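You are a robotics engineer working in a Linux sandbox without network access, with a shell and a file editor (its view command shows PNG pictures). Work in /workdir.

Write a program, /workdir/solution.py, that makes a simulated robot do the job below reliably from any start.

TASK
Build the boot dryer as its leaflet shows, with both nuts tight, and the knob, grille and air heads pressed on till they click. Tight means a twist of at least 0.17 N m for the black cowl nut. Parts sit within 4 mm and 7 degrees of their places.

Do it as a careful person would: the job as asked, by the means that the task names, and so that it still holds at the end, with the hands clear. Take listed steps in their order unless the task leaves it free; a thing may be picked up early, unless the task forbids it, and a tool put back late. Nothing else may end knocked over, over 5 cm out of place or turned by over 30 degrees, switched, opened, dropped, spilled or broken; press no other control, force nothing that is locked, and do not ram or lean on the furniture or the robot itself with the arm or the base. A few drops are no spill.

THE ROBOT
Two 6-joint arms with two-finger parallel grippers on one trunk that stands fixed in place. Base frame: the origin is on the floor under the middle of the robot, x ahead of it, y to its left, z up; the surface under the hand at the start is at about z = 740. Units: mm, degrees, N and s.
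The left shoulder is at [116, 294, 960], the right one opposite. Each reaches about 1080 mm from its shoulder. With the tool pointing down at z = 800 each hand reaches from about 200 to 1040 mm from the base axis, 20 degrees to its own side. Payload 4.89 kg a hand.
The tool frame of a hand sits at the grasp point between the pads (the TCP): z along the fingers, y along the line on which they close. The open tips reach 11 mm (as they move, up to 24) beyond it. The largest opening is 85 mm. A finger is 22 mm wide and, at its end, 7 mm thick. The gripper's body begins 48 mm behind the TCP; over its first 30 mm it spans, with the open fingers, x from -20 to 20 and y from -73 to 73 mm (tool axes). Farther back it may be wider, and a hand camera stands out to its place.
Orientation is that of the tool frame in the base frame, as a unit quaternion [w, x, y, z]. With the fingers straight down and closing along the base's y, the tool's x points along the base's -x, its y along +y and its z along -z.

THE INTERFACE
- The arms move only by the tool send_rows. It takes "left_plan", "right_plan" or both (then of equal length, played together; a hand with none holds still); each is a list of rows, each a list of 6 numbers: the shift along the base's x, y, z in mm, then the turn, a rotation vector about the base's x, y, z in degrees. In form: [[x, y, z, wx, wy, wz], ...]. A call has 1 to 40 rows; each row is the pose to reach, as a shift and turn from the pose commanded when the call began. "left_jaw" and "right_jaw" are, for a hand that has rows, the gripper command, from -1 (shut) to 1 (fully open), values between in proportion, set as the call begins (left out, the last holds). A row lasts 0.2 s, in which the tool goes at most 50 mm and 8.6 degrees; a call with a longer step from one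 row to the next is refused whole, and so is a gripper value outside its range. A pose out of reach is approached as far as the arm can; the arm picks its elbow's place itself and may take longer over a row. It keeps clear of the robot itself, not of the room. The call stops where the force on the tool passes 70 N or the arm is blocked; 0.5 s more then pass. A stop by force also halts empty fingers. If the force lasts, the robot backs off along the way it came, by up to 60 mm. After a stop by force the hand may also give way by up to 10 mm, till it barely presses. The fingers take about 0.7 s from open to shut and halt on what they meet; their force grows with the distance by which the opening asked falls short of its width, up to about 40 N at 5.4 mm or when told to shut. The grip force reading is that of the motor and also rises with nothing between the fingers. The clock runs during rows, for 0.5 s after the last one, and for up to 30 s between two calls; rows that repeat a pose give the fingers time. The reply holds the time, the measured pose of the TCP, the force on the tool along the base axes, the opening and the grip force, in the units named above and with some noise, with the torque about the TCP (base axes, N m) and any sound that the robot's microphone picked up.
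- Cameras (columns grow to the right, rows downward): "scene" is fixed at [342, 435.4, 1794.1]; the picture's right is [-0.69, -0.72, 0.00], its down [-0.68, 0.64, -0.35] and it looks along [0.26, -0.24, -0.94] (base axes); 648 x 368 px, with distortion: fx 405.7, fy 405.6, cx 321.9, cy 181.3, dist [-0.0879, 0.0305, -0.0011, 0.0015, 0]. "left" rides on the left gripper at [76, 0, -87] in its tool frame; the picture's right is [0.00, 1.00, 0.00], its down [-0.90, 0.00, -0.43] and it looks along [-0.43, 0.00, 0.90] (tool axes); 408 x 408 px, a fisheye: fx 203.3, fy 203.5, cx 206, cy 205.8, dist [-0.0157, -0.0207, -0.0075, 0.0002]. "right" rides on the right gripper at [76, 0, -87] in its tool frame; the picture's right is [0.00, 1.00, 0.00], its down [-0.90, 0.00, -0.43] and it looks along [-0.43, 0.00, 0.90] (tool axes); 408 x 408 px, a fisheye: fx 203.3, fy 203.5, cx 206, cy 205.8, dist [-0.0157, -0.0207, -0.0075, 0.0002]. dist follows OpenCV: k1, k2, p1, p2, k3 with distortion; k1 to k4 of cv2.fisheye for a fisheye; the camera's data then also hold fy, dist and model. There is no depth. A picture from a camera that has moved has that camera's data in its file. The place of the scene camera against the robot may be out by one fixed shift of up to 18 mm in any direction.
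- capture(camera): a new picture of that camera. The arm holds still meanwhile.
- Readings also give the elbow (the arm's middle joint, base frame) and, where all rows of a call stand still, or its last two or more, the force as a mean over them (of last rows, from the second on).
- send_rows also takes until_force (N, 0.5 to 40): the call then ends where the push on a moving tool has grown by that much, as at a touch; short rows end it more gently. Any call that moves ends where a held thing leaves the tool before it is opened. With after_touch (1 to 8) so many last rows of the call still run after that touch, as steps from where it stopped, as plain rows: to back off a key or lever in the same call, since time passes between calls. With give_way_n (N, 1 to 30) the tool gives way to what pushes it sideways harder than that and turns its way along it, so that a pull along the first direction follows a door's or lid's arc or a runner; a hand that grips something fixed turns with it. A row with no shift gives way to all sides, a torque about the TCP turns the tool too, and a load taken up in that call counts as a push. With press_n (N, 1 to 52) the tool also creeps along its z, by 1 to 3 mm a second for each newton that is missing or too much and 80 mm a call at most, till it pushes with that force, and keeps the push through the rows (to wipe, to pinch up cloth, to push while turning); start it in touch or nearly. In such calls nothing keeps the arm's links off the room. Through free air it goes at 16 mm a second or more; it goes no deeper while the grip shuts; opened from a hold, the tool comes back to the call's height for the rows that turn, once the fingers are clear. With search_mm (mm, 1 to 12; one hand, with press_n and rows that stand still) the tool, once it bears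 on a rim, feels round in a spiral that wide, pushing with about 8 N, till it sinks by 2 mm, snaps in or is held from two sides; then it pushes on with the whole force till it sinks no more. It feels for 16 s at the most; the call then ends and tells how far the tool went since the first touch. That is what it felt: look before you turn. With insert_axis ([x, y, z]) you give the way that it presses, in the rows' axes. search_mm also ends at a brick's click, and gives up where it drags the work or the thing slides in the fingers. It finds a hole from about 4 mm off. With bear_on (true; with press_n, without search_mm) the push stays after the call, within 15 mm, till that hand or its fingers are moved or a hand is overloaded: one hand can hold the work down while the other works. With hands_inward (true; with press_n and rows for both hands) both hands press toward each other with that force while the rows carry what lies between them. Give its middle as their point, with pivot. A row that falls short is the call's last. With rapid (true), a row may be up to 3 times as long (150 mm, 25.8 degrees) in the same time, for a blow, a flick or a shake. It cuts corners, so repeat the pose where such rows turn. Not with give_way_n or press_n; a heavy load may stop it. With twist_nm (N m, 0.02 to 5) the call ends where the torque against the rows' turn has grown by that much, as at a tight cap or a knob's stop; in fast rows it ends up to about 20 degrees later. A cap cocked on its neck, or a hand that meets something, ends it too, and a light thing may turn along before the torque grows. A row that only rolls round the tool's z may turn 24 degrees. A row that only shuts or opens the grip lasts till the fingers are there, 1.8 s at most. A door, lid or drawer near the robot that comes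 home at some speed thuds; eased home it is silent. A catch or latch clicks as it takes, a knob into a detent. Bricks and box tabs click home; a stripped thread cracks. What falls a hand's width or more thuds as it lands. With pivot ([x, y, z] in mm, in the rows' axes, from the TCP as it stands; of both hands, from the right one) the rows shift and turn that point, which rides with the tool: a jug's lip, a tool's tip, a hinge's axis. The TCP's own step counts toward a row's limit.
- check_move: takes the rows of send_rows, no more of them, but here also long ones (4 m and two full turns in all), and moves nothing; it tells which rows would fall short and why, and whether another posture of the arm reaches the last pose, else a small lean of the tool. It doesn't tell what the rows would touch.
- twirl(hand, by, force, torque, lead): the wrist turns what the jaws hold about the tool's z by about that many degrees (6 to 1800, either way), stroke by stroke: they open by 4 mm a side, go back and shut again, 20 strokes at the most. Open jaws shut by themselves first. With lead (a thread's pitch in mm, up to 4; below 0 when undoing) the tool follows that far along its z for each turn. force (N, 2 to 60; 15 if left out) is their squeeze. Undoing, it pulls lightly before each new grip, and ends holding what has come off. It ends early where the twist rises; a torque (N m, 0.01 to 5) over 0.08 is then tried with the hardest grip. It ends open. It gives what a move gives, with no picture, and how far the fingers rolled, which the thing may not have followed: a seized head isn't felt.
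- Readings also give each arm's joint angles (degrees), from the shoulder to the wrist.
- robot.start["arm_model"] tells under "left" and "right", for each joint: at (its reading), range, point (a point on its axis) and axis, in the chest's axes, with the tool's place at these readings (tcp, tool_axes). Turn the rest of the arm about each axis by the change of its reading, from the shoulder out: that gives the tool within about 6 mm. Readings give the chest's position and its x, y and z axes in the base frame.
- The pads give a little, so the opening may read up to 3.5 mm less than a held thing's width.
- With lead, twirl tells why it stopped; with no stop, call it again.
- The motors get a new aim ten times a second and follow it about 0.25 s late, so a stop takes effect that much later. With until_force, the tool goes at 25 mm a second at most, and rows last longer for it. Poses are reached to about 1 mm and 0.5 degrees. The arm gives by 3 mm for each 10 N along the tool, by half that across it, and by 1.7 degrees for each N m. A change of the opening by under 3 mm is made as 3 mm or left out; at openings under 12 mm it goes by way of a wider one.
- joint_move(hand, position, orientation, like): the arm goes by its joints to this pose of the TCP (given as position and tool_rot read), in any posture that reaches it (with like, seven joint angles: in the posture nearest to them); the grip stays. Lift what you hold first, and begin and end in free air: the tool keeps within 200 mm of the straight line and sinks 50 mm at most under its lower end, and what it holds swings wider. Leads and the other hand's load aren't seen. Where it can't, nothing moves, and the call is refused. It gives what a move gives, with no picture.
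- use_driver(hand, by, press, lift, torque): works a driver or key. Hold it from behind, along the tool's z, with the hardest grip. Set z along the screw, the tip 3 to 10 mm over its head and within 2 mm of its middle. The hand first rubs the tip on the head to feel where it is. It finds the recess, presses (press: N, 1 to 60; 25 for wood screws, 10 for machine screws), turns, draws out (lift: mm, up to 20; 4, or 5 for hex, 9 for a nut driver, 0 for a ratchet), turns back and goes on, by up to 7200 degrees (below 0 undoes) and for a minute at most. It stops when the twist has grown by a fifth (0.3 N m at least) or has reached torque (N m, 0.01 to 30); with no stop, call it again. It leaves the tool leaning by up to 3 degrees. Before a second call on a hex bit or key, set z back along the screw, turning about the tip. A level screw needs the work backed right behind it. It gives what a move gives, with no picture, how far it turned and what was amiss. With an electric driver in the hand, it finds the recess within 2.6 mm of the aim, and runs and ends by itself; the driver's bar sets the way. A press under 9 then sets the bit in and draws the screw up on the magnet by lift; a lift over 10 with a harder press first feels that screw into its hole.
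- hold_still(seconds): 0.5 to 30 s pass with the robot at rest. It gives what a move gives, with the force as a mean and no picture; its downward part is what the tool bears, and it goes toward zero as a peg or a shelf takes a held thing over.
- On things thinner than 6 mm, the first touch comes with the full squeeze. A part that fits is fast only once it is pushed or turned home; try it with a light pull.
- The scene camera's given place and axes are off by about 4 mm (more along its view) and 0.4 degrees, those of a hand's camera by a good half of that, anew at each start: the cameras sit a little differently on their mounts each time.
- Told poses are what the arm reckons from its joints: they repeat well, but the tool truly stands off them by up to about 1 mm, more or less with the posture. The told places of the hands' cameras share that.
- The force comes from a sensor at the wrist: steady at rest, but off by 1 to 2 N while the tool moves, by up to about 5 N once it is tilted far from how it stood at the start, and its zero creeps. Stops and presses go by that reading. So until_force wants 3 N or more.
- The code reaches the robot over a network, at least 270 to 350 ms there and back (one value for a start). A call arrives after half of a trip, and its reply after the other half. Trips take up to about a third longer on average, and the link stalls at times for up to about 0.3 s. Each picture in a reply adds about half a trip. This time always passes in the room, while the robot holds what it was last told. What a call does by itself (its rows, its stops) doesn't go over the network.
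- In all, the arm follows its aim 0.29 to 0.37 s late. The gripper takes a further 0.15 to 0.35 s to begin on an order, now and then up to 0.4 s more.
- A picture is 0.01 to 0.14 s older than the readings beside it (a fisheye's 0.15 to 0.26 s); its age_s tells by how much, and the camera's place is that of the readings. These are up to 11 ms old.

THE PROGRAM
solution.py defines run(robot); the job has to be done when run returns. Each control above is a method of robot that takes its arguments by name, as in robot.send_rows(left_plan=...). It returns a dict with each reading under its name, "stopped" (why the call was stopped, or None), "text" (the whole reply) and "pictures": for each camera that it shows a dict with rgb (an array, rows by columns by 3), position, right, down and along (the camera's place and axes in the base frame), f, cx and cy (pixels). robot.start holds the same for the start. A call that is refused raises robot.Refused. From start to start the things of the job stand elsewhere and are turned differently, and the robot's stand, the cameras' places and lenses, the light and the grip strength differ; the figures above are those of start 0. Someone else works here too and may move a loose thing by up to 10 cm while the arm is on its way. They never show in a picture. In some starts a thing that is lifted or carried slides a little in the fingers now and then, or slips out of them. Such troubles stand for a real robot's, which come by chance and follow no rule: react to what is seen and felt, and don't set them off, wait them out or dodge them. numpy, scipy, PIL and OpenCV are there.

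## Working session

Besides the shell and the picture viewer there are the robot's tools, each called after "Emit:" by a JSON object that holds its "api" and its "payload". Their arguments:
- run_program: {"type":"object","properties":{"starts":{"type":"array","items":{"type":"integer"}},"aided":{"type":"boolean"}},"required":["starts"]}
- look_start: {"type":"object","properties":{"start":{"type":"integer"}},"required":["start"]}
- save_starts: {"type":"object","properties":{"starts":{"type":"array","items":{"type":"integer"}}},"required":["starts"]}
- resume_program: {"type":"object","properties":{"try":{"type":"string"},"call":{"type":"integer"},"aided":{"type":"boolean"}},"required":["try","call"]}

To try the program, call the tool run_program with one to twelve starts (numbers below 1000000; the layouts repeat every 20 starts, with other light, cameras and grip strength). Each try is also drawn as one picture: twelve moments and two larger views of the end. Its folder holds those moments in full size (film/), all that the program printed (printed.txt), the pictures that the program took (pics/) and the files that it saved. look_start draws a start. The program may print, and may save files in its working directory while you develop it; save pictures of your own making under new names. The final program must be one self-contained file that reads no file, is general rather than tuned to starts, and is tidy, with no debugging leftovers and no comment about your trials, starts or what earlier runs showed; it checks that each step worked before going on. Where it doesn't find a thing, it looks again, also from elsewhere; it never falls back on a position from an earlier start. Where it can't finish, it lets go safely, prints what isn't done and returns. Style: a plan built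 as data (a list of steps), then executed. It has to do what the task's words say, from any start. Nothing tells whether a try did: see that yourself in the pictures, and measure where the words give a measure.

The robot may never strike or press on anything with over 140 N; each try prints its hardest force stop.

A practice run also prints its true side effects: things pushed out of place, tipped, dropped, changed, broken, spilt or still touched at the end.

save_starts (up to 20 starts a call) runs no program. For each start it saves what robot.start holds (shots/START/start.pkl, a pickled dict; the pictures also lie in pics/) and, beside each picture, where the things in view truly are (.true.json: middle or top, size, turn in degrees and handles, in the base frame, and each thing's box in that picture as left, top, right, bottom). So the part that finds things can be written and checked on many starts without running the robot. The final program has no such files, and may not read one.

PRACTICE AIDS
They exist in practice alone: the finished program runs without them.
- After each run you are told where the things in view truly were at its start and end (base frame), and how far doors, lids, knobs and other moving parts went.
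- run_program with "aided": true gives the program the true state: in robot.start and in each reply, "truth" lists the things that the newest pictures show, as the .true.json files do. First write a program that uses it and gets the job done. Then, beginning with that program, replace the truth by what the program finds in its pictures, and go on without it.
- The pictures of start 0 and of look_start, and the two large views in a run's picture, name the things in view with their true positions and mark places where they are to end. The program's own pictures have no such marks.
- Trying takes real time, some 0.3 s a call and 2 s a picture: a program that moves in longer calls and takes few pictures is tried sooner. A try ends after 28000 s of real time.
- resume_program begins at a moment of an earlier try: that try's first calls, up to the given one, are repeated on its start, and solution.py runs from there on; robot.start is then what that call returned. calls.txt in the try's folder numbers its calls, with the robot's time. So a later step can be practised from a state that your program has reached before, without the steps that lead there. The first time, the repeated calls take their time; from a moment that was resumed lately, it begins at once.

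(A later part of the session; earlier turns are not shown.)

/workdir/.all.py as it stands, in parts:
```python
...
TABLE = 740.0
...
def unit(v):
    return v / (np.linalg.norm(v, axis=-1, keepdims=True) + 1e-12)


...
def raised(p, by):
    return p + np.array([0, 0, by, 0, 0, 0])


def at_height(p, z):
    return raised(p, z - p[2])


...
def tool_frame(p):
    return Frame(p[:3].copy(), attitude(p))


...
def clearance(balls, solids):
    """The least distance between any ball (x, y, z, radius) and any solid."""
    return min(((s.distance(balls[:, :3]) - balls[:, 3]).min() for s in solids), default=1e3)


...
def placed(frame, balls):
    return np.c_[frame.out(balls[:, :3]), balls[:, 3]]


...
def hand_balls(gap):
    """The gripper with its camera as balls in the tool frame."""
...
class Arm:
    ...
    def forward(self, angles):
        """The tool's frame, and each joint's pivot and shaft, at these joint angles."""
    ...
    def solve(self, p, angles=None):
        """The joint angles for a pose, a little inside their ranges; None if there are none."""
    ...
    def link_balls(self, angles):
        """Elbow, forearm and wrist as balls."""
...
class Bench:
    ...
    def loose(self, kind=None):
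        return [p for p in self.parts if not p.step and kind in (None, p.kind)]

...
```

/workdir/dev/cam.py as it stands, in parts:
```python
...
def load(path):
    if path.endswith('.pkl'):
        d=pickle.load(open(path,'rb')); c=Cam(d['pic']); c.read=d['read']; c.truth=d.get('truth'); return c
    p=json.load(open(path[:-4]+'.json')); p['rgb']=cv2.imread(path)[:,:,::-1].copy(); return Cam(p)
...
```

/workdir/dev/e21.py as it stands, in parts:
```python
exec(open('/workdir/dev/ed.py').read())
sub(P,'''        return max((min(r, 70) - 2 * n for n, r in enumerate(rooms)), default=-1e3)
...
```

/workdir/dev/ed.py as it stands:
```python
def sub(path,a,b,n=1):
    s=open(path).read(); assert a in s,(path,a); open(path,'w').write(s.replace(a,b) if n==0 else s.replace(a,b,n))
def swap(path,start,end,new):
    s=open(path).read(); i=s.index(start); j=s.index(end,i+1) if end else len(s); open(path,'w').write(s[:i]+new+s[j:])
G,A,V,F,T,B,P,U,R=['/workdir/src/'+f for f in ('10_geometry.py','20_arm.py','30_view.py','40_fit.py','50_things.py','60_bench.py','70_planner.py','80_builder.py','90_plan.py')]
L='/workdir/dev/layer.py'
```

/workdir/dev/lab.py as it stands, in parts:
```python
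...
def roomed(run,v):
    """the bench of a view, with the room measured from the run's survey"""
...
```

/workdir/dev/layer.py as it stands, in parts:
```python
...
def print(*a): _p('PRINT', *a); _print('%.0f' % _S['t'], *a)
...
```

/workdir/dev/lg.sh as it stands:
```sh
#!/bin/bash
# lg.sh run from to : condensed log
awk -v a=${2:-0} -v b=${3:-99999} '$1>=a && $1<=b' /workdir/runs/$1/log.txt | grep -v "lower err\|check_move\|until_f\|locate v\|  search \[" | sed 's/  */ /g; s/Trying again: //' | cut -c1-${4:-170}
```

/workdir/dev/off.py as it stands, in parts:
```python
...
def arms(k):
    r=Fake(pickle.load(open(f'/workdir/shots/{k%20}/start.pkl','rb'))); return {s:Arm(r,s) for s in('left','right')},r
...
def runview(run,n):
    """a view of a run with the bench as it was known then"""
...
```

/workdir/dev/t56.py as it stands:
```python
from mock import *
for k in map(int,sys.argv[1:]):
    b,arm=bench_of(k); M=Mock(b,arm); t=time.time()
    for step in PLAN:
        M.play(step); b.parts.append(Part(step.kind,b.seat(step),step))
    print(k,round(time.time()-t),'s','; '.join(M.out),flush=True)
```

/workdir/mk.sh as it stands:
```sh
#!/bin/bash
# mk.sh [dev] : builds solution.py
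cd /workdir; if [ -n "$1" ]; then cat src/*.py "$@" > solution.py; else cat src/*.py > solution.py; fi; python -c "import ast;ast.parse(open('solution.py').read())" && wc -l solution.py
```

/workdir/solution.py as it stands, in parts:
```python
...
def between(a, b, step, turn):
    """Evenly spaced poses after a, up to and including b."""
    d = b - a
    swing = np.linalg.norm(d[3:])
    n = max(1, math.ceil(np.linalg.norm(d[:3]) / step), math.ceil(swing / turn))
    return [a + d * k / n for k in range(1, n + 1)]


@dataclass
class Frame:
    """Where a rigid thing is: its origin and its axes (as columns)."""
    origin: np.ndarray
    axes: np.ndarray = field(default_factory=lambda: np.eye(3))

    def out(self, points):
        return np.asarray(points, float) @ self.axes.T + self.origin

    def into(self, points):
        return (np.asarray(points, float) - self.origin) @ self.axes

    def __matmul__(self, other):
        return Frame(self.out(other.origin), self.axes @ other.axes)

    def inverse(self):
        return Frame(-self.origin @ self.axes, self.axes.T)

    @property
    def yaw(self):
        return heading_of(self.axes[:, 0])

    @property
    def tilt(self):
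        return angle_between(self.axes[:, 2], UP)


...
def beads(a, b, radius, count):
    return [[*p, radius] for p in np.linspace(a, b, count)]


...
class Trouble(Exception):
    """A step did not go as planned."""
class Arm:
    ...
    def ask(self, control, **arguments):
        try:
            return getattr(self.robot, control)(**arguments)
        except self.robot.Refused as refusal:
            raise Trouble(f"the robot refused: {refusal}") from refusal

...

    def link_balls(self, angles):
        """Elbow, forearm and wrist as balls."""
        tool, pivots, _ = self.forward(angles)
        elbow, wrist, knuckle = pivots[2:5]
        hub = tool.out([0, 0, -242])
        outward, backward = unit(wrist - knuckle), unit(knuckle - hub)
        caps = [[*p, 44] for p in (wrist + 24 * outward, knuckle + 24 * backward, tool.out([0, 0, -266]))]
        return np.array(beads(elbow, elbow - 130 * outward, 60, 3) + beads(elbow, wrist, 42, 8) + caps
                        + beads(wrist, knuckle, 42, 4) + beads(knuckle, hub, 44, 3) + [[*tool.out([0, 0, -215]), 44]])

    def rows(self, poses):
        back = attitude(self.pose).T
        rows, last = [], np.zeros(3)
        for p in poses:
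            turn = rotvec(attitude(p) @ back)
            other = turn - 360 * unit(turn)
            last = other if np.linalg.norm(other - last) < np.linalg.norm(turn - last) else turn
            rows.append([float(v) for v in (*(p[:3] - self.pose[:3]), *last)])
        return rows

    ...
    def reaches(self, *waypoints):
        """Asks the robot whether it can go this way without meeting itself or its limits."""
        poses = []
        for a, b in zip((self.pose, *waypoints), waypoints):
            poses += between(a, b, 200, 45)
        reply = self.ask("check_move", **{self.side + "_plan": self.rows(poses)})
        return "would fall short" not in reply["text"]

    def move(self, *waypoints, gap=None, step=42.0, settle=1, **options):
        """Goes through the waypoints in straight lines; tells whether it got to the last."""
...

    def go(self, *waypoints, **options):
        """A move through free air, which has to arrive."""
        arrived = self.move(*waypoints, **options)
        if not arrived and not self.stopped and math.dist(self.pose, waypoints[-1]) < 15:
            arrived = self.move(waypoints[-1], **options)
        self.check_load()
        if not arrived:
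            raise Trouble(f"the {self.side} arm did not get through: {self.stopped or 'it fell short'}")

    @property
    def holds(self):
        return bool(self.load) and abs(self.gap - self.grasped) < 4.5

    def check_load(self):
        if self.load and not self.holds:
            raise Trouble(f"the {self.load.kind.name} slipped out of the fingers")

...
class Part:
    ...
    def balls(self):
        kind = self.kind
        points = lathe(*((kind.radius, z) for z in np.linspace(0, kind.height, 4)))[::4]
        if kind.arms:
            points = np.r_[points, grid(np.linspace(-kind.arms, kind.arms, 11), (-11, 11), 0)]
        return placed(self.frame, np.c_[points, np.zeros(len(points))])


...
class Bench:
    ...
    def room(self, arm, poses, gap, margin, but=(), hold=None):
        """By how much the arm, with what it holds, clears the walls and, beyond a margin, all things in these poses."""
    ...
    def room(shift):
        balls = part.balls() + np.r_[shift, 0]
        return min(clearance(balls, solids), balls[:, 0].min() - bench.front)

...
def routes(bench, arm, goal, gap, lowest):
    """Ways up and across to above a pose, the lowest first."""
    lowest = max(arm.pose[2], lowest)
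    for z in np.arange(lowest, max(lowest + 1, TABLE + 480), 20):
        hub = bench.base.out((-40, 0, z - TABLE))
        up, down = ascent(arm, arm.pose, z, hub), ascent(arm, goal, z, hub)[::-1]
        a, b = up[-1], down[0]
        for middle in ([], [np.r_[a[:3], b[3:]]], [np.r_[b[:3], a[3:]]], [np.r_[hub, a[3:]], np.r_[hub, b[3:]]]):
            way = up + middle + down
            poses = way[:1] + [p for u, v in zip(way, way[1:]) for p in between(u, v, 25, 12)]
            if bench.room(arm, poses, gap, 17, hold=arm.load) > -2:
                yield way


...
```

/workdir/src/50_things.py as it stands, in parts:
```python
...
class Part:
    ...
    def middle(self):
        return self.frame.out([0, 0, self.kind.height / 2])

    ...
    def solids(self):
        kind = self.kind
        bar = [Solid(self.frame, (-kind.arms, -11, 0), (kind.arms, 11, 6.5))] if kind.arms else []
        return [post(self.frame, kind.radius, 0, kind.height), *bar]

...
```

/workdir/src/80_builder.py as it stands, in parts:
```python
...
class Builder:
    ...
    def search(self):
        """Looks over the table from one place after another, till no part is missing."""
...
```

View /workdir/runs/020_start104/film.png

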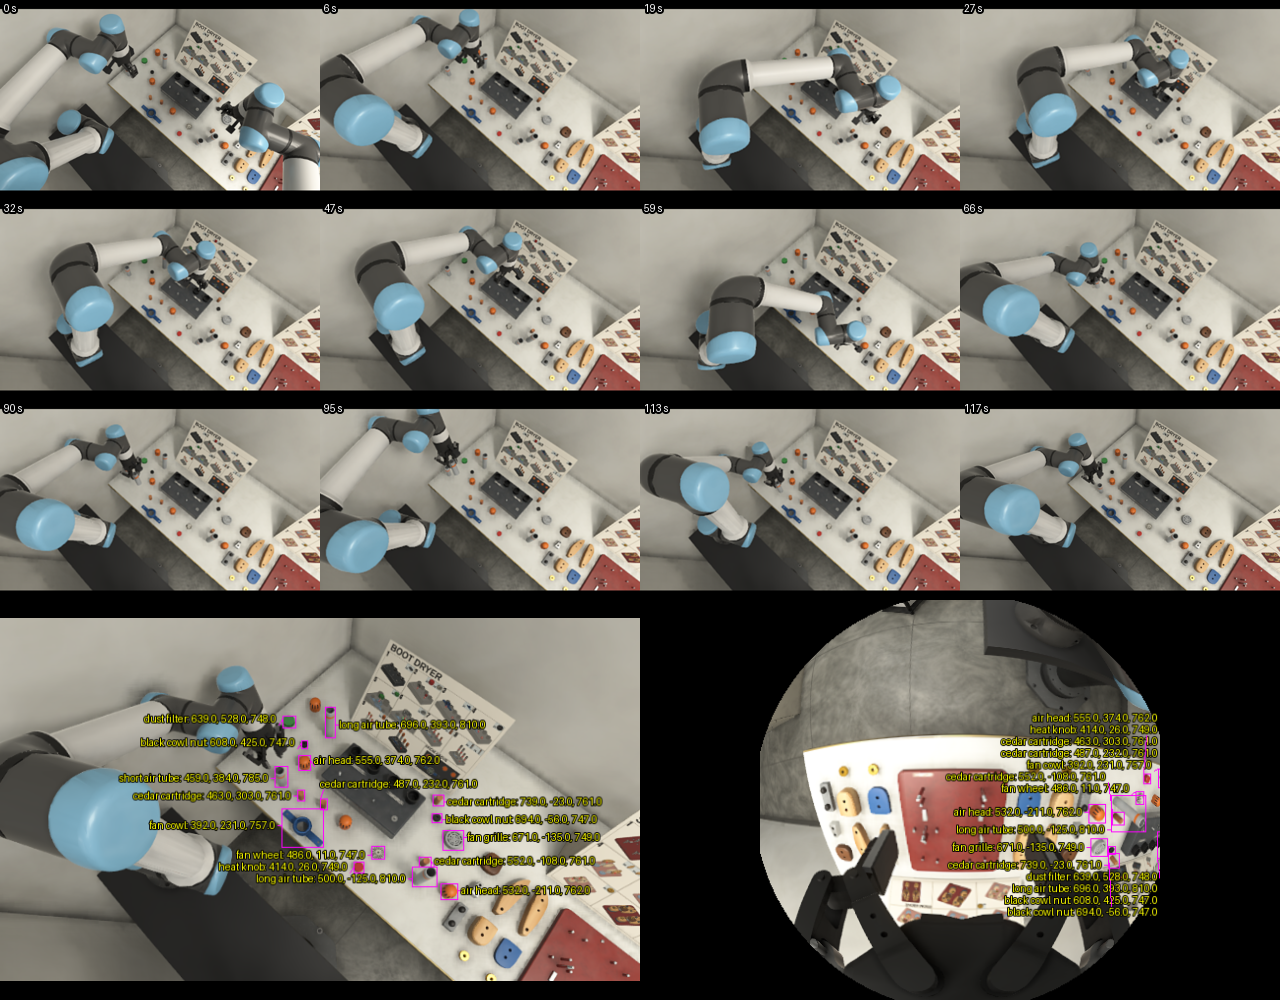

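```bash
cd /workdir && grep -l "blocked\|leant" runs/*/log.txt; grep -h "leant" runs/01[5-9]*/log.txt | cut -c1-220 | head; echo; dev/lg.sh 020_start126 60 225 170 | grep "WAY\|after\|nudge\|GONE\|FOUND"
```

```text
runs/016_start102/log.txt
runs/018_start125/log.txt
runs/020_start104/log.txt
runs/020_start126/log.txt
   155 #84      until_f=5 z 770.5 F [0.5, -1.0, -1.8] Mz -0.09 gap 37.2 | None | None {'the left forearm leant on something, up to 54 N': '', 'hardest press of base, trunk or arm so far': '54 N'}
  2890 #1635      until_f=5 z 789.4 F [-1.2, 0.4, -3.0] Mz -0.08 gap 51.1 | stopped in row 14 (left hand): the arm was blocked (forearm on something outside) | None {'the left forearm leant on something, up to 74 N': ''}

 100 #60 FOUND v14 short air tube [ 476.8 -144. 785. ] axis [ -0. -0. 100.] tilt 0 m 0.67 true [ 0.2 -0. -0. ] t0
 100 #60 WAY [1. 0. 0.] False
 124 #69 nudge short air tube [ 476.8 -144. 785. ] -> [ 506.5 -143.4 785. ] hand [ 498.6 -142.9 915.1 0.1 -0.3 -0.1] true [ 32.5 48.4 -30. ] t90
 129 #74 GONE v17 short air tube [ 506.5 -143.4 740. ] true [ 35.5 62.4 -30. ] t90
 136 #79 GONE v18 cedar cartridge [ 542.8 -162.4 740. ] true [ 34.2 -21.6 -11. ] t90
 160 #93 FOUND v21 short air tube [542.7 -81.1 755. ] axis [ 98. -19. -0.] tilt 90 m 0.81 true [-0.7 0.1 -0. ] t90
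 196 #108 FOUND v24 cedar cartridge [ 576. -182.4 750. ] axis [-97. -26. 0.] tilt 90 m 0.81 true [ 1. -1.6 -0. ] t90
 196 #108 after False [ 506.5 -143.4 785. ] [-0. -0. 1.] true [ 35.5 62.4 -30. ] t90
 196 #108 WAY [-1. 0.2 0. ] True
 218 #117 nudge short air tube [542.7 -81.1 755. ] -> [513.8 -75.3 755. ] hand [525.9 -78.1 854. -11.5 -3.3 -14.4] true [ 2.2 -1.7 -1. ] t90
 223 #122 after True [516.5 -75.9 755. ] [ 1. -0.2 -0. ] true [-0.5 -1.1 -1. ] t90
```

```bash
cd /workdir && cat > dev/t63.py <<'E'
exec(open('/workdir/dev/lab.py').read())
for run,call,z in (('016_start102',84,770.5),('018_start125',1635,789.4)):
    fs=sorted(glob.glob(f'/workdir/runs/{run}/v*.pkl')); n=max(int(f[-7:-4]) for f in fs if pickle.load(open(f,'rb'))['call']<call)
    v=runview(run,n); b=roomed(run,v); arm=v.arm; p=at_height(arm.pose,z); a=arm.solve(p); L=arm.link_balls(a)
    print(run,n,p,'links: walls',[round(clearance(L,[w]),1) for w in b.walls],'things',round(clearance(L,b.solids()),1),'table',(L[:,2]-L[:,3]).min()-TABLE)
E
OMP_NUM_THREADS=1 python dev/t63.py
```

```text
016_start102 20 [ 501.9  -145.1   770.5   -75.43  -50.66  -13.33] links: walls [np.float64(492.6), np.float64(285.5), np.float64(419.4)] things 10.3 table 50.75418667554516
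018_start125 344 [ 506.   -102.4   789.4  -164.6    16.05  -57.79] links: walls [np.float64(524.3), np.float64(400.8), np.float64(336.3)] things 40.2 table 64.13874607416506
```

```bash
cd /workdir && cat >> dev/t63.py <<'E'
    print('actual',arm.angles,'solved',arm.solve(arm.pose), 'front',b.front,'base',b.base.origin)
    t,piv,_=arm.forward(a); print(piv.round()); print(L[np.argsort(L[:,2]-L[:,3])[:3]].round())
    S=b.solids(); d=[clearance(L,[s]) for s in S]; i=int(np.argmin(d)); print('nearest',S[i].middle,S[i].low,S[i].high)
E
OMP_NUM_THREADS=1 python dev/t63.py; awk '$1>=135 && $1<=175' runs/016_start102/log.txt | sed 's/  */ /g' | cut -c1-200 | grep -v "lower err"; awk '$1>=2870 && $1<=2910' runs/018_start125/log.txt | sed 's/  */ /g' | cut -c1-200| grep -v "lower err"
```

```text
016_start102 20 [ 501.9  -145.1   770.5   -75.43  -50.66  -13.33] links: walls [np.float64(492.6), np.float64(285.5), np.float64(419.4)] things 10.3 table 50.75418667554516
actual [ 29.9  44.4 111.8 198.6  55.7 -31.9] solved [ 29.85  44.32 111.73 198.4   55.65 -31.93] front 302.68380402574417 base [574.68 149.65 739.72]
[[  60.  420.  960.]
 [  -9.  301.  960.]
 [ 346.  248. 1223.]
 [ 452.  187.  851.]
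 [ 389.   77.  851.]
 [ 473.  -36.  857.]]
[[374.  86. 835.  44.]
 [464. 208. 851.  44.]
 [389.  77. 851.  44.]]
nearest [347.11 114.24 762.  ] (-19.5, -19.5, 0) (19.5, 19.5, 44)
018_start125 344 [ 506.   -102.4   789.4  -164.6    16.05  -57.79] links: walls [np.float64(524.3), np.float64(400.8), np.float64(336.3)] things 40.2 table 64.13874607416506
actual [  54.8   49.9   99.1  179.2  144.6 -125.7] solved [  54.79   49.89   99.1   179.22  144.62 -125.68] front 251.87790022076433 base [524.05 150.83 740.1 ]
[[  60.  420.  960.]
 [ -53.  340.  960.]
 [ 253.  134. 1208.]
 [ 358.  -15.  860.]
 [ 254.  -88.  860.]
 [ 387. -135.  861.]]
[[242. -71. 848.  44.]
 [254. -88. 860.  44.]
 [378.  -1. 860.  44.]]
nearest [358.62 -35.63 759.5 ] (-19.5, -19.5, 0) (19.5, 19.5, 44)
 141 #78 SHOT cowl nut slope 90 true [ 1.6 -0.1 0.5] t90
 155 #84 until_f=5 z 770.5 F [0.5, -1.0, -1.8] Mz -0.09 gap 37.2 | None | None {'the left forearm leant on something, up to 54 N': '', 'hardest press of base, trunk or arm so far': '54 N'}
 156 #85 PRINT trouble cowl nut the hand met something on its way down to the cowl nut
 173 #94 until_f=5 z 768.5 F [0.3, 0.0, 0.3] Mz -0.01 gap 40.4 | None | None {'hardest press of base, trunk or arm so far': '54 N'}
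 174 #95 pick True heat knob [664.3 351.9 749. ] tilt 0 hand [664.4 351.7 768.5 -44.7 -0.3 0.2] gap 28.1 true [-0.3 0.1 0. ] t0
 174 #95 put down heat knob
 2871 #1626 until_f=4 z 770.5 F [-0.6, -2.4, 4.6] Mz -0.22 gap 38.4 | stopped in row 9 (left hand): touch | None 
 2874 #1628 laid [ 520.7 -101.6 759.5] slope 90 hand [ 522.1 -100.8 841. 15. -8.9 32.5]
 2883 #1632 JUMP v343 air head [542. -95.9 759.5] [536.8 -93. 759.5] true [ 53.4 212. 139.5] t0
 2890 #1635 until_f=5 z 789.4 F [-1.2, 0.4, -3.0] Mz -0.08 gap 51.1 | stopped in row 14 (left hand): the arm was blocked (forearm on something outside) | None {'the left forearm leant on something, up
 2890 #1635 PRINT Trying again: the hand met something on its way down to the air head.
 2893 #1637 search ['air head', 'cedar cartridge']
 2903 #1642 suspect v345 air head [517.1 -98.7 759.5] axis [-95. -30. -0.] m 0.88 true [ 51.9 211.7 139.5] t0
```

```bash
cd /workdir && cat > dev/t63.py <<'E'
exec(open('/workdir/dev/lab.py').read())
for run,n,z in (('016_start102',20,770.5),('018_start125',344,789.4)):
    v=runview(run,n); b=roomed(run,v); arm=v.arm; p=at_height(arm.pose,z); a=arm.solve(p); L=arm.link_balls(a)
    T={}
    for m in range(n-6,n+3):
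        for t in runview(run,m).truth or []: T[(t['name'],tuple(t['centre']))]=t
    for t in T.values():
        top=np.r_[t['centre'][:2],t['foot_top_z'][1]]; d=(np.linalg.norm(L[:,:3]-top,axis=1)-L[:,3]).min()
        if d<60: print(run,t['name'],t['centre'],t['foot_top_z'],round(d))
    print('hand',round(clearance(placed(tool_frame(p),hand_balls(50)),b.solids())), [(q.kind.name,q.middle.round()) for q in b.loose()])
E
OMP_NUM_THREADS=1 python dev/t63.py; ls runs/018_start125/film | head -20
```

```text
016_start102 fan cowl [442.0, 149.0, 757.0] [740.0, 774.0] 36
hand 13 [('long air tube', array([ 714., -133.,  810.])), ('long air tube', array([477., 520., 810.])), ('short air tube', array([ 599., -123.,  785.])), ('short air tube', array([606., 355., 785.])), ('air head', array([345., 487., 762.])), ('air head', array([531., 421., 762.])), ('air head', array([402.,  16., 762.])), ('air head', array([347., 114., 762.])), ('cedar cartridge', array([344., 300., 761.])), ('cedar cartridge', array([769., 386., 761.])), ('cedar cartridge', array([635., -69., 761.])), ('cedar cartridge', array([525., -52., 761.])), ('fan cowl', array([443., 149., 757.])), ('dust filter', array([370., 207., 748.])), ('heat knob', array([664., 352., 749.])), ('fan wheel', array([ 720., -209.,  747.])), ('fan grille', array([ 401., -165.,  749.])), ('cowl nut', array([343., -14., 747.])), ('cowl nut', array([ 507., -166.,  753.]))]
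hand 7 [('cowl nut', array([ 510., -206.,  747.])), ('long air tube', array([533., 207., 810.])), ('air head', array([359., -36., 760.])), ('air head', array([516., -99., 760.]))]
00_0s.png
01_89s.png
02_142s.png
03_287s.png
04_555s.png
05_763s.png
06_1057s.png
07_1310s.png
08_1796s.png
09_2459s.png
10_2727s.png
11_3054s.png
```

```bash
cd /workdir && cat > dev/t64.py <<'E'
exec(open('/workdir/dev/lab.py').read())
import re
out=[]
for f in sorted(glob.glob('/workdir/runs/01[6-9]*/log.txt')):
    run=f.split('/')[-2]; A,_=arms(int(run.split('start')[1])); arm=A['left']
    for l in open(f):
        m=re.search(r'(pick True|laid).* hand \[([^\]]*)\]',l)
        if m:
            p=np.array(m[2].split(),float)
            if m[1]=='laid': p=raised(p,-70)
            if np.hypot(*p[4:])>35:
                a=arm.solve(p)
                if a is not None:
                    piv=arm.forward(a)[1]; out.append((piv[3,2],run,l.split()[0],m[1],piv[3].round(),piv[4].round(),unit(piv[3]-piv[2])))
for o in sorted(out,key=lambda o:o[0])[:22]: print(*o[1:])
E
OMP_NUM_THREADS=1 python dev/t64.py
```

```text
016_start118 783 laid [372. 346. 829.] [345. 222. 829.] [-0.04  0.01 -1.  ]
016_start118 444 pick True [426. 248. 832.] [374. 132. 832.] [ 0.16 -0.07 -0.99]
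016_start118 975 pick True [258. 345. 834.] [217. 225. 834.] [-0.33  0.11 -0.94]
018_start120 126 pick True [372. 236. 840.] [309. 125. 840.] [ 0.07 -0.04 -1.  ]
018_start125 2856 pick True [503. 482. 842.] [522. 357. 842.] [ 0.28  0.04 -0.96]
019_start126 1754 pick True [243. 421. 845.] [248. 294. 844.] [-0.43 -0.02 -0.9 ]
018_start125 3000 pick True [261. 233. 870.] [177. 138. 870.] [-0.05  0.04 -1.  ]
017_start117 1473 laid [418. 298. 870.] [379. 177. 870.] [ 0.18 -0.06 -0.98]
018_start120 172 laid [239. 442. 871.] [259. 317. 871.] [-0.36 -0.06 -0.93]
016_start118 299 laid [301. 257. 871.] [232. 150. 871.] [-0.02  0.01 -1.  ]
016_start118 105 pick True [362. 560. 872.] [418. 445. 872.] [ 0.08  0.04 -1.  ]
016_start118 364 laid [414. 554. 872.] [461. 436. 873.] [ 0.18  0.07 -0.98]
016_start118 684 laid [519. 190. 873.] [464.  75. 873.] [ 0.41 -0.2  -0.89]
018_start120 1164 pick True [363. 166. 876.] [283.  67. 876.] [ 0.18 -0.15 -0.97]
017_start117 490 pick True [465. 100. 879.] [388.  -1. 879.] [ 0.37 -0.29 -0.88]
016_start111 264 pick True [270. 298. 880.] [210. 186. 880.] [-0.11  0.06 -0.99]
016_start109 240 pick True [380. 620. 882.] [449. 513. 882.] [ 0.17  0.11 -0.98]
016_start102 376 pick True [310. -29. 884.] [199. -92. 884.] [ 0.23 -0.41 -0.88]
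016_start111 160 pick True [312. 283. 884.] [254. 170. 884.] [ 0. -0. -1.]
019_start134 208 pick True [198. 273. 886.] [109. 183. 886.] [-0.17  0.17 -0.97]
016_start118 519 laid [423.  73. 892.] [337. -20. 892.] [ 0.34 -0.32 -0.89]
016_start102 992 pick True [575. 520. 892.] [600. 396. 892.] [ 0.49  0.1  -0.86]
```

```bash
cd /workdir && cat > dev/hP.py <<'E'

def run(robot):
    s = robot.start
    print({k: s[k] for k in s if k.startswith('left_') or k == 'stopped'})
E
cat src/*.py dev/hP.py > solution.py
```

```text
(no output)
```

Emit:
{"api": "resume_program", "payload": {"try": "020_start104", "call": 39}}

```text
start 104: the program ran to its end; ended at 67 s after 0 calls; force stops 0; side effects: air tube is still touched; picture: runs/021_start104/film.png
truly, at the start (base frame, mm): fan wheel middle [486.0, 11.0, 747.0], turned -169.0 degrees; fan cowl middle [392.0, 231.0, 757.0], turned 89.0 degrees; dust filter middle [639.0, 528.0, 748.0], turned -155.0 degrees; cedar cartridge middle [487.0, 232.0, 761.0], turned -132.0 degrees; long air tube middle [696.0, 393.0, 810.0], turned 151.0 degrees; cedar cartridge middle [739.0, -23.0, 761.0], turned 110.0 degrees; long air tube middle [500.0, -125.0, 810.0], turned -88.0 degrees; cedar cartridge middle [463.0, 303.0, 761.0], turned -35.0 degrees; short air tube middle [494.0, 531.0, 785.0], turned -164.0 degrees; cedar cartridge middle [552.0, -108.0, 761.0], turned 74.0 degrees; short air tube middle [444.0, -86.0, 785.0], turned 32.0 degrees; fan grille middle [671.0, -135.0, 749.0], turned -105.0 degrees; heat knob middle [414.0, 26.0, 749.0], turned 135.0 degrees; black cowl nut middle [608.0, 425.0, 747.0], turned -62.0 degrees; black cowl nut middle [694.0, -56.0, 747.0], turned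 -73.0 degrees; air head middle [555.0, 374.0, 762.0], turned 91.0 degrees
truly, at the end (base frame, mm): fan wheel middle [486.0, 11.0, 747.0], turned -169.0 degrees; fan cowl middle [392.0, 231.0, 757.0], turned 89.0 degrees; dust filter middle [639.0, 528.0, 748.0], turned -155.0 degrees; cedar cartridge middle [487.0, 232.0, 761.0], turned -132.0 degrees; long air tube middle [696.0, 393.0, 810.0], turned 151.0 degrees; cedar cartridge middle [739.0, -23.0, 761.0], turned 110.0 degrees; long air tube middle [500.0, -125.0, 810.0], turned -88.0 degrees; cedar cartridge middle [463.0, 303.0, 761.0], turned -35.0 degrees; short air tube middle [494.0, 531.0, 785.0], turned -164.0 degrees; cedar cartridge middle [552.0, -108.0, 761.0], turned 74.0 degrees; short air tube middle [459.0, 396.0, 824.0], turned 30.0 degrees; fan grille middle [671.0, -135.0, 749.0], turned -105.0 degrees; heat knob middle [414.0, 26.0, 749.0], turned 135.0 degrees; black cowl nut middle [608.0, 425.0, 747.0], turned -62.0 degrees; black cowl nut middle [694.0, -56.0, 747.0], turned -73.0 degrees; air head middle [555.0, 374.0, 762.0], turned 91.0 degrees
{'stopped': 'stopped in row 5 (left hand): the arm was blocked (forearm on something outside); the commanded pose is now the measured one', 'left_position': [459.0, 406.8, 862.2], 'left_tool_rot': [-0.093, -0.696, 0.706, -0.093], 'left_wrist_force': [0.5, -0.5, 0.1], 'left_moment': [0.08, 0.07, -0.02], 'left_finger_gap': 30.0, 'left_gripper_force': 32.4, 'left_joint angles': [-26.6, 0.4, 0.0, 134.6, 128.1, 76.5, 61.8], 'left_elbow': [66.0, 415.0, 1385.1]}
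```

Emit:
{"api": "resume_program", "payload": {"try": "020_start126", "call": 150}}

```text
start 126: the program ran to its end; ended at 275 s after 0 calls; force stops 0; side effects: cedar is still touched; picture: runs/022_start126/film.png
truly, at the start (base frame, mm): fan wheel middle [476.0, 212.0, 747.0], turned -149.0 degrees; fan cowl middle [478.0, 344.0, 757.0], turned 94.0 degrees; dust filter middle [474.0, 110.0, 748.0], turned -99.0 degrees; cedar cartridge middle [706.0, 531.0, 761.0], turned 1.0 degrees; long air tube middle [616.0, 390.0, 810.0], turned 62.0 degrees; cedar cartridge middle [543.0, -163.0, 761.0], turned -123.0 degrees; long air tube middle [596.0, -117.0, 810.0], turned 112.0 degrees; cedar cartridge middle [764.0, 390.0, 761.0], turned 156.0 degrees; short air tube middle [720.0, 392.0, 785.0], turned 93.0 degrees; cedar cartridge middle [799.0, 118.0, 761.0], turned 169.0 degrees; short air tube middle [891.0, -34.0, 785.0], turned 137.0 degrees; fan grille middle [537.0, -19.0, 749.0], turned -50.0 degrees; heat knob middle [559.0, 421.0, 749.0], turned -88.0 degrees; black cowl nut middle [802.0, 509.0, 747.0], turned 89.0 degrees; black cowl nut middle [460.0, -39.0, 747.0], turned -27.0 degrees; air head middle [682.0, 454.0, 762.0], turned 51.0 degrees
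truly, at the end (base frame, mm): fan wheel middle [476.0, 212.0, 747.0], turned -149.0 degrees; fan cowl middle [478.0, 344.0, 757.0], turned 94.0 degrees; dust filter middle [474.0, 110.0, 748.0], turned -99.0 degrees; cedar cartridge middle [706.0, 531.0, 761.0], turned 1.0 degrees; long air tube middle [616.0, 390.0, 810.0], turned 62.0 degrees; cedar cartridge middle [577.0, -184.0, 750.0], turned 105.0 degrees; long air tube middle [596.0, -117.0, 810.0], turned 112.0 degrees; cedar cartridge middle [762.0, 400.0, 799.0], turned 156.0 degrees; short air tube middle [510.0, -115.0, 754.0], turned 164.0 degrees; cedar cartridge middle [799.0, 118.0, 761.0], turned 169.0 degrees; short air tube middle [891.0, -34.0, 785.0], turned 137.0 degrees; fan grille middle [537.0, -17.0, 749.0], turned -50.0 degrees; heat knob middle [559.0, 421.0, 749.0], turned -88.0 degrees; black cowl nut middle [802.0, 509.0, 747.0], turned 89.0 degrees; black cowl nut middle [460.0, -39.0, 747.0], turned -27.0 degrees; air head middle [682.0, 454.0, 762.0], turned 51.0 degrees
{'stopped': 'stopped in row 5 (left hand): the arm was blocked (forearm on something outside); the commanded pose is now the measured one', 'left_position': [764.7, 412.8, 831.3], 'left_tool_rot': [-0.125, -0.599, 0.785, -0.094], 'left_wrist_force': [0.6, -0.1, -1.3], 'left_moment': [-0.05, 0.12, -0.02], 'left_finger_gap': 19.7, 'left_gripper_force': 29.2, 'left_joint angles': [-15.7, 41.3, 0.0, 79.6, 111.3, 74.7, 57.7], 'left_elbow': [332.2, 489.1, 1279.0]}
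```

```bash
cd /workdir && cat > dev/t65.py <<'E'
exec(open('/workdir/dev/lab.py').read())
for run,ang in (('020_start104',[-26.6, 0.4, 134.6, 128.1, 76.5, 61.8]),('020_start126',[-15.7, 41.3, 79.6, 111.3, 74.7, 57.7])):
    v=runview(run,10); b=roomed(run,v); arm=v.arm; a=np.array(ang); t,piv,sh=arm.forward(a); L=arm.link_balls(a)
    wall=b.walls[1].low[1]
    print(run,'tool',t.origin,'wall',wall,'base',b.base.origin,'pivots',piv[2:5].round(),'outward',unit(piv[3]-piv[4]),'fore',unit(piv[3]-piv[2]))
    print(' link clearance',wall-(L[:,1]+L[:,3]).max(),L[np.argmax(L[:,1]+L[:,3])])
E
OMP_NUM_THREADS=1 python dev/t65.py
```

```text
020_start104 tool [459.12 406.81 862.24] wall 592.8577163936284 base [624.06 148.86 739.2 ] pivots [[  66.  415. 1385.]
 [ 314.  539. 1108.]
 [ 370.  425. 1108.]] outward [-0.45  0.89  0.  ] fore [ 0.63  0.32 -0.71]
 link clearance -11.711535907984398 [ 302.76  560.57 1107.94   44.  ]
020_start126 tool [764.84 412.73 831.15] wall 644.7658838440695 base [673.44 200.77 739.97] pivots [[ 332.  489. 1279.]
 [ 656.  580. 1078.]
 [ 690.  458. 1078.]] outward [-0.27  0.96 -0.  ] fore [ 0.83  0.23 -0.51]
 link clearance -2.622781074280283 [ 649.3   603.39 1078.09   44.  ]
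```

```bash
cd /workdir && cat > dev/e22.py <<'E'
exec(open('/workdir/dev/ed.py').read())
swap(A,'    def link_balls(','    def rows(','''    def link_balls(self, angles):
        """Elbow, forearm and wrist as balls."""
        tool, pivots, _ = self.forward(angles)
        elbow, wrist, knuckle = pivots[2:5]
        hub = tool.out([0, 0, -242])
        outward, backward, onward = unit(wrist - knuckle), unit(knuckle - hub), unit(wrist - elbow)
        caps = (wrist + 24 * outward, knuckle + 24 * backward, tool.out([0, 0, -266]), tool.out([0, 0, -215]))
        return np.array(beads(elbow, elbow - 130 * outward, 60, 3) + beads(elbow, wrist, 42, 8)
                        + beads(wrist, knuckle, 42, 4) + beads(knuckle, hub, 44, 3)
                        + [[*p, 44] for p in caps] + [[*wrist + 46 * onward, 39]])

''')
swap(A,'    def go(','    @property\n    def holds','''    def go(self, *waypoints, **options):
        """A move through free air, which has to arrive; an arm that is blocked draws back along its way."""
        start = self.pose
        arrived = self.move(*waypoints, **options)
        if not arrived and not self.stopped and math.dist(self.pose, waypoints[-1]) < 15:
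            arrived = self.move(waypoints[-1], **options)
        why = self.stopped or "it fell short"
        if "blocked" in why:
            trail = path(start, waypoints, 20, 4)
            self.move(([start] * 3 + trail)[np.argmin([math.dist(p, self.pose) for p in trail])])
        self.check_load()
        if not arrived:
            raise Trouble(f"the {self.side} arm did not get through: {why}")

''')
sub(A,'''        poses = []
        for a, b in zip((self.pose, *waypoints), waypoints):
            poses += between(a, b, 200, 45)
        reply = self.ask("check_move", **{self.side + "_plan": self.rows(poses)})''','''        reply = self.ask("check_move", **{self.side + "_plan": self.rows(path(self.pose, waypoints, 200, 45))})''')
sub(G,'''@dataclass
class Frame:''','''def path(start, waypoints, step, turn):
    return [p for a, b in zip((start, *waypoints), waypoints) for p in between(a, b, step, turn)]


@dataclass
class Frame:''')
sub(P,'''            poses = way[:1] + [p for u, v in zip(way, way[1:]) for p in between(u, v, 25, 12)]
            if bench.room(arm, poses, gap, 17, hold=arm.load) > -2:''','''            if bench.room(arm, way[:1] + path(way[0], way[1:], 25, 12), gap, 17, hold=arm.load) > -2:''')
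E
python dev/e22.py; ./mk.sh; awk 'length>120 {print FILENAME": "FNR": "length}' src/*.py; python - <<'E'
import ast,re
s=open('/workdir/solution.py').read(); t=ast.parse(s)
names=set()
for n in ast.walk(t):
    if isinstance(n,(ast.FunctionDef,ast.ClassDef)): names.add(n.name)
    if isinstance(n,ast.Name) and isinstance(n.ctx,ast.Store): names.add(n.id)
    if isinstance(n,ast.Attribute) and isinstance(n.ctx,ast.Store): names.add(n.attr)
    if isinstance(n,ast.alias): names.add(n.asname or n.name)
print([n for n in names if len(re.findall(r'\b'+n+r'\b',s))<2])
E
cd dev; (OMP_NUM_THREADS=1 python t56.py 0 1 2 3 4 5 6 7 8 9 & OMP_NUM_THREADS=1 python t56.py 10 11 12 13 14 15 16 17 18 19; wait) | cut -c1-200
```

```text
1816 solution.py
src/50_things.py: 121: 121
src/60_bench.py: 32: 122
src/60_bench.py: 128: 123
src/60_bench.py: 160: 124
src/60_bench.py: 186: 125
src/60_bench.py: 211: 121
src/70_planner.py: 105: 123
src/70_planner.py: 116: 128
src/70_planner.py: 118: 126
src/80_builder.py: 35: 130
src/80_builder.py: 357: 121
['moment', '__matmul__', '__post_init__']
10 16 s knob s22t22; ->0; cowl s7t7; nut s7t7; tube s22t22; head s7t7
0 19 s filte s15t15; cartr s22t22; cartr s30t30; tube s22t22
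11 11 s head s15t15
12 15 s knob s15t15; nut s22t22; cartr s22t22
1 37 s nut s15t15; cartr s7t7; cartr s20t20; ->0; tube s15t15; head s30t30
13 14 s knob s7t7; nut s30t30; ->0; cartr s7t7
2 12 s tube s22t22; head s7t7; head s7t7
14 12 s wheel s7t7; nut s22t22; cartr s7t7; tube s7t7
15 10 s nut s7t7; tube s7t7
3 12 s cowl s15t15; nut s7t7; cartr s7t7; tube s15t15
16 16 s cartr s30t30; head s15t15
4 20 s nut s7t7; filte s30t30; ->0; cartr s7t7; tube s30t30; head s22t22
5 10 s nut s7t7; tube s7t7; head s7t7
17 18 s nut s15t15; cartr s7t7; cartr s15t15; tube s22t22; head s7t7; head s22t22
18 10 s nut s15t15
6 17 s knob s7t7; nut s15t15; cartr s15t15; tube s15t15; head s15t15
19 12 s knob s15t15; tube s22t22; head s7t7
7 17 s cartr s30t30; tube s22t22; head s15t15
8 17 s nut s7t7; nut s15t15; cartr s7t7; tube s15t15; head s30t30
9 12 s nut s22t22; filte s7t7; head s7t7
```

```bash
cd /workdir && sed -i '/self.moment = /d' src/20_arm.py && grep -n "\.force\b\|\.reply\b" src/*.py | head; ./mk.sh dev/layer.py
```

```text
src/20_arm.py:81:        self.force = np.array(reply[self.side + "_wrist_force"], float)
src/20_arm.py:84:        self.reply = reply
1899 solution.py
```

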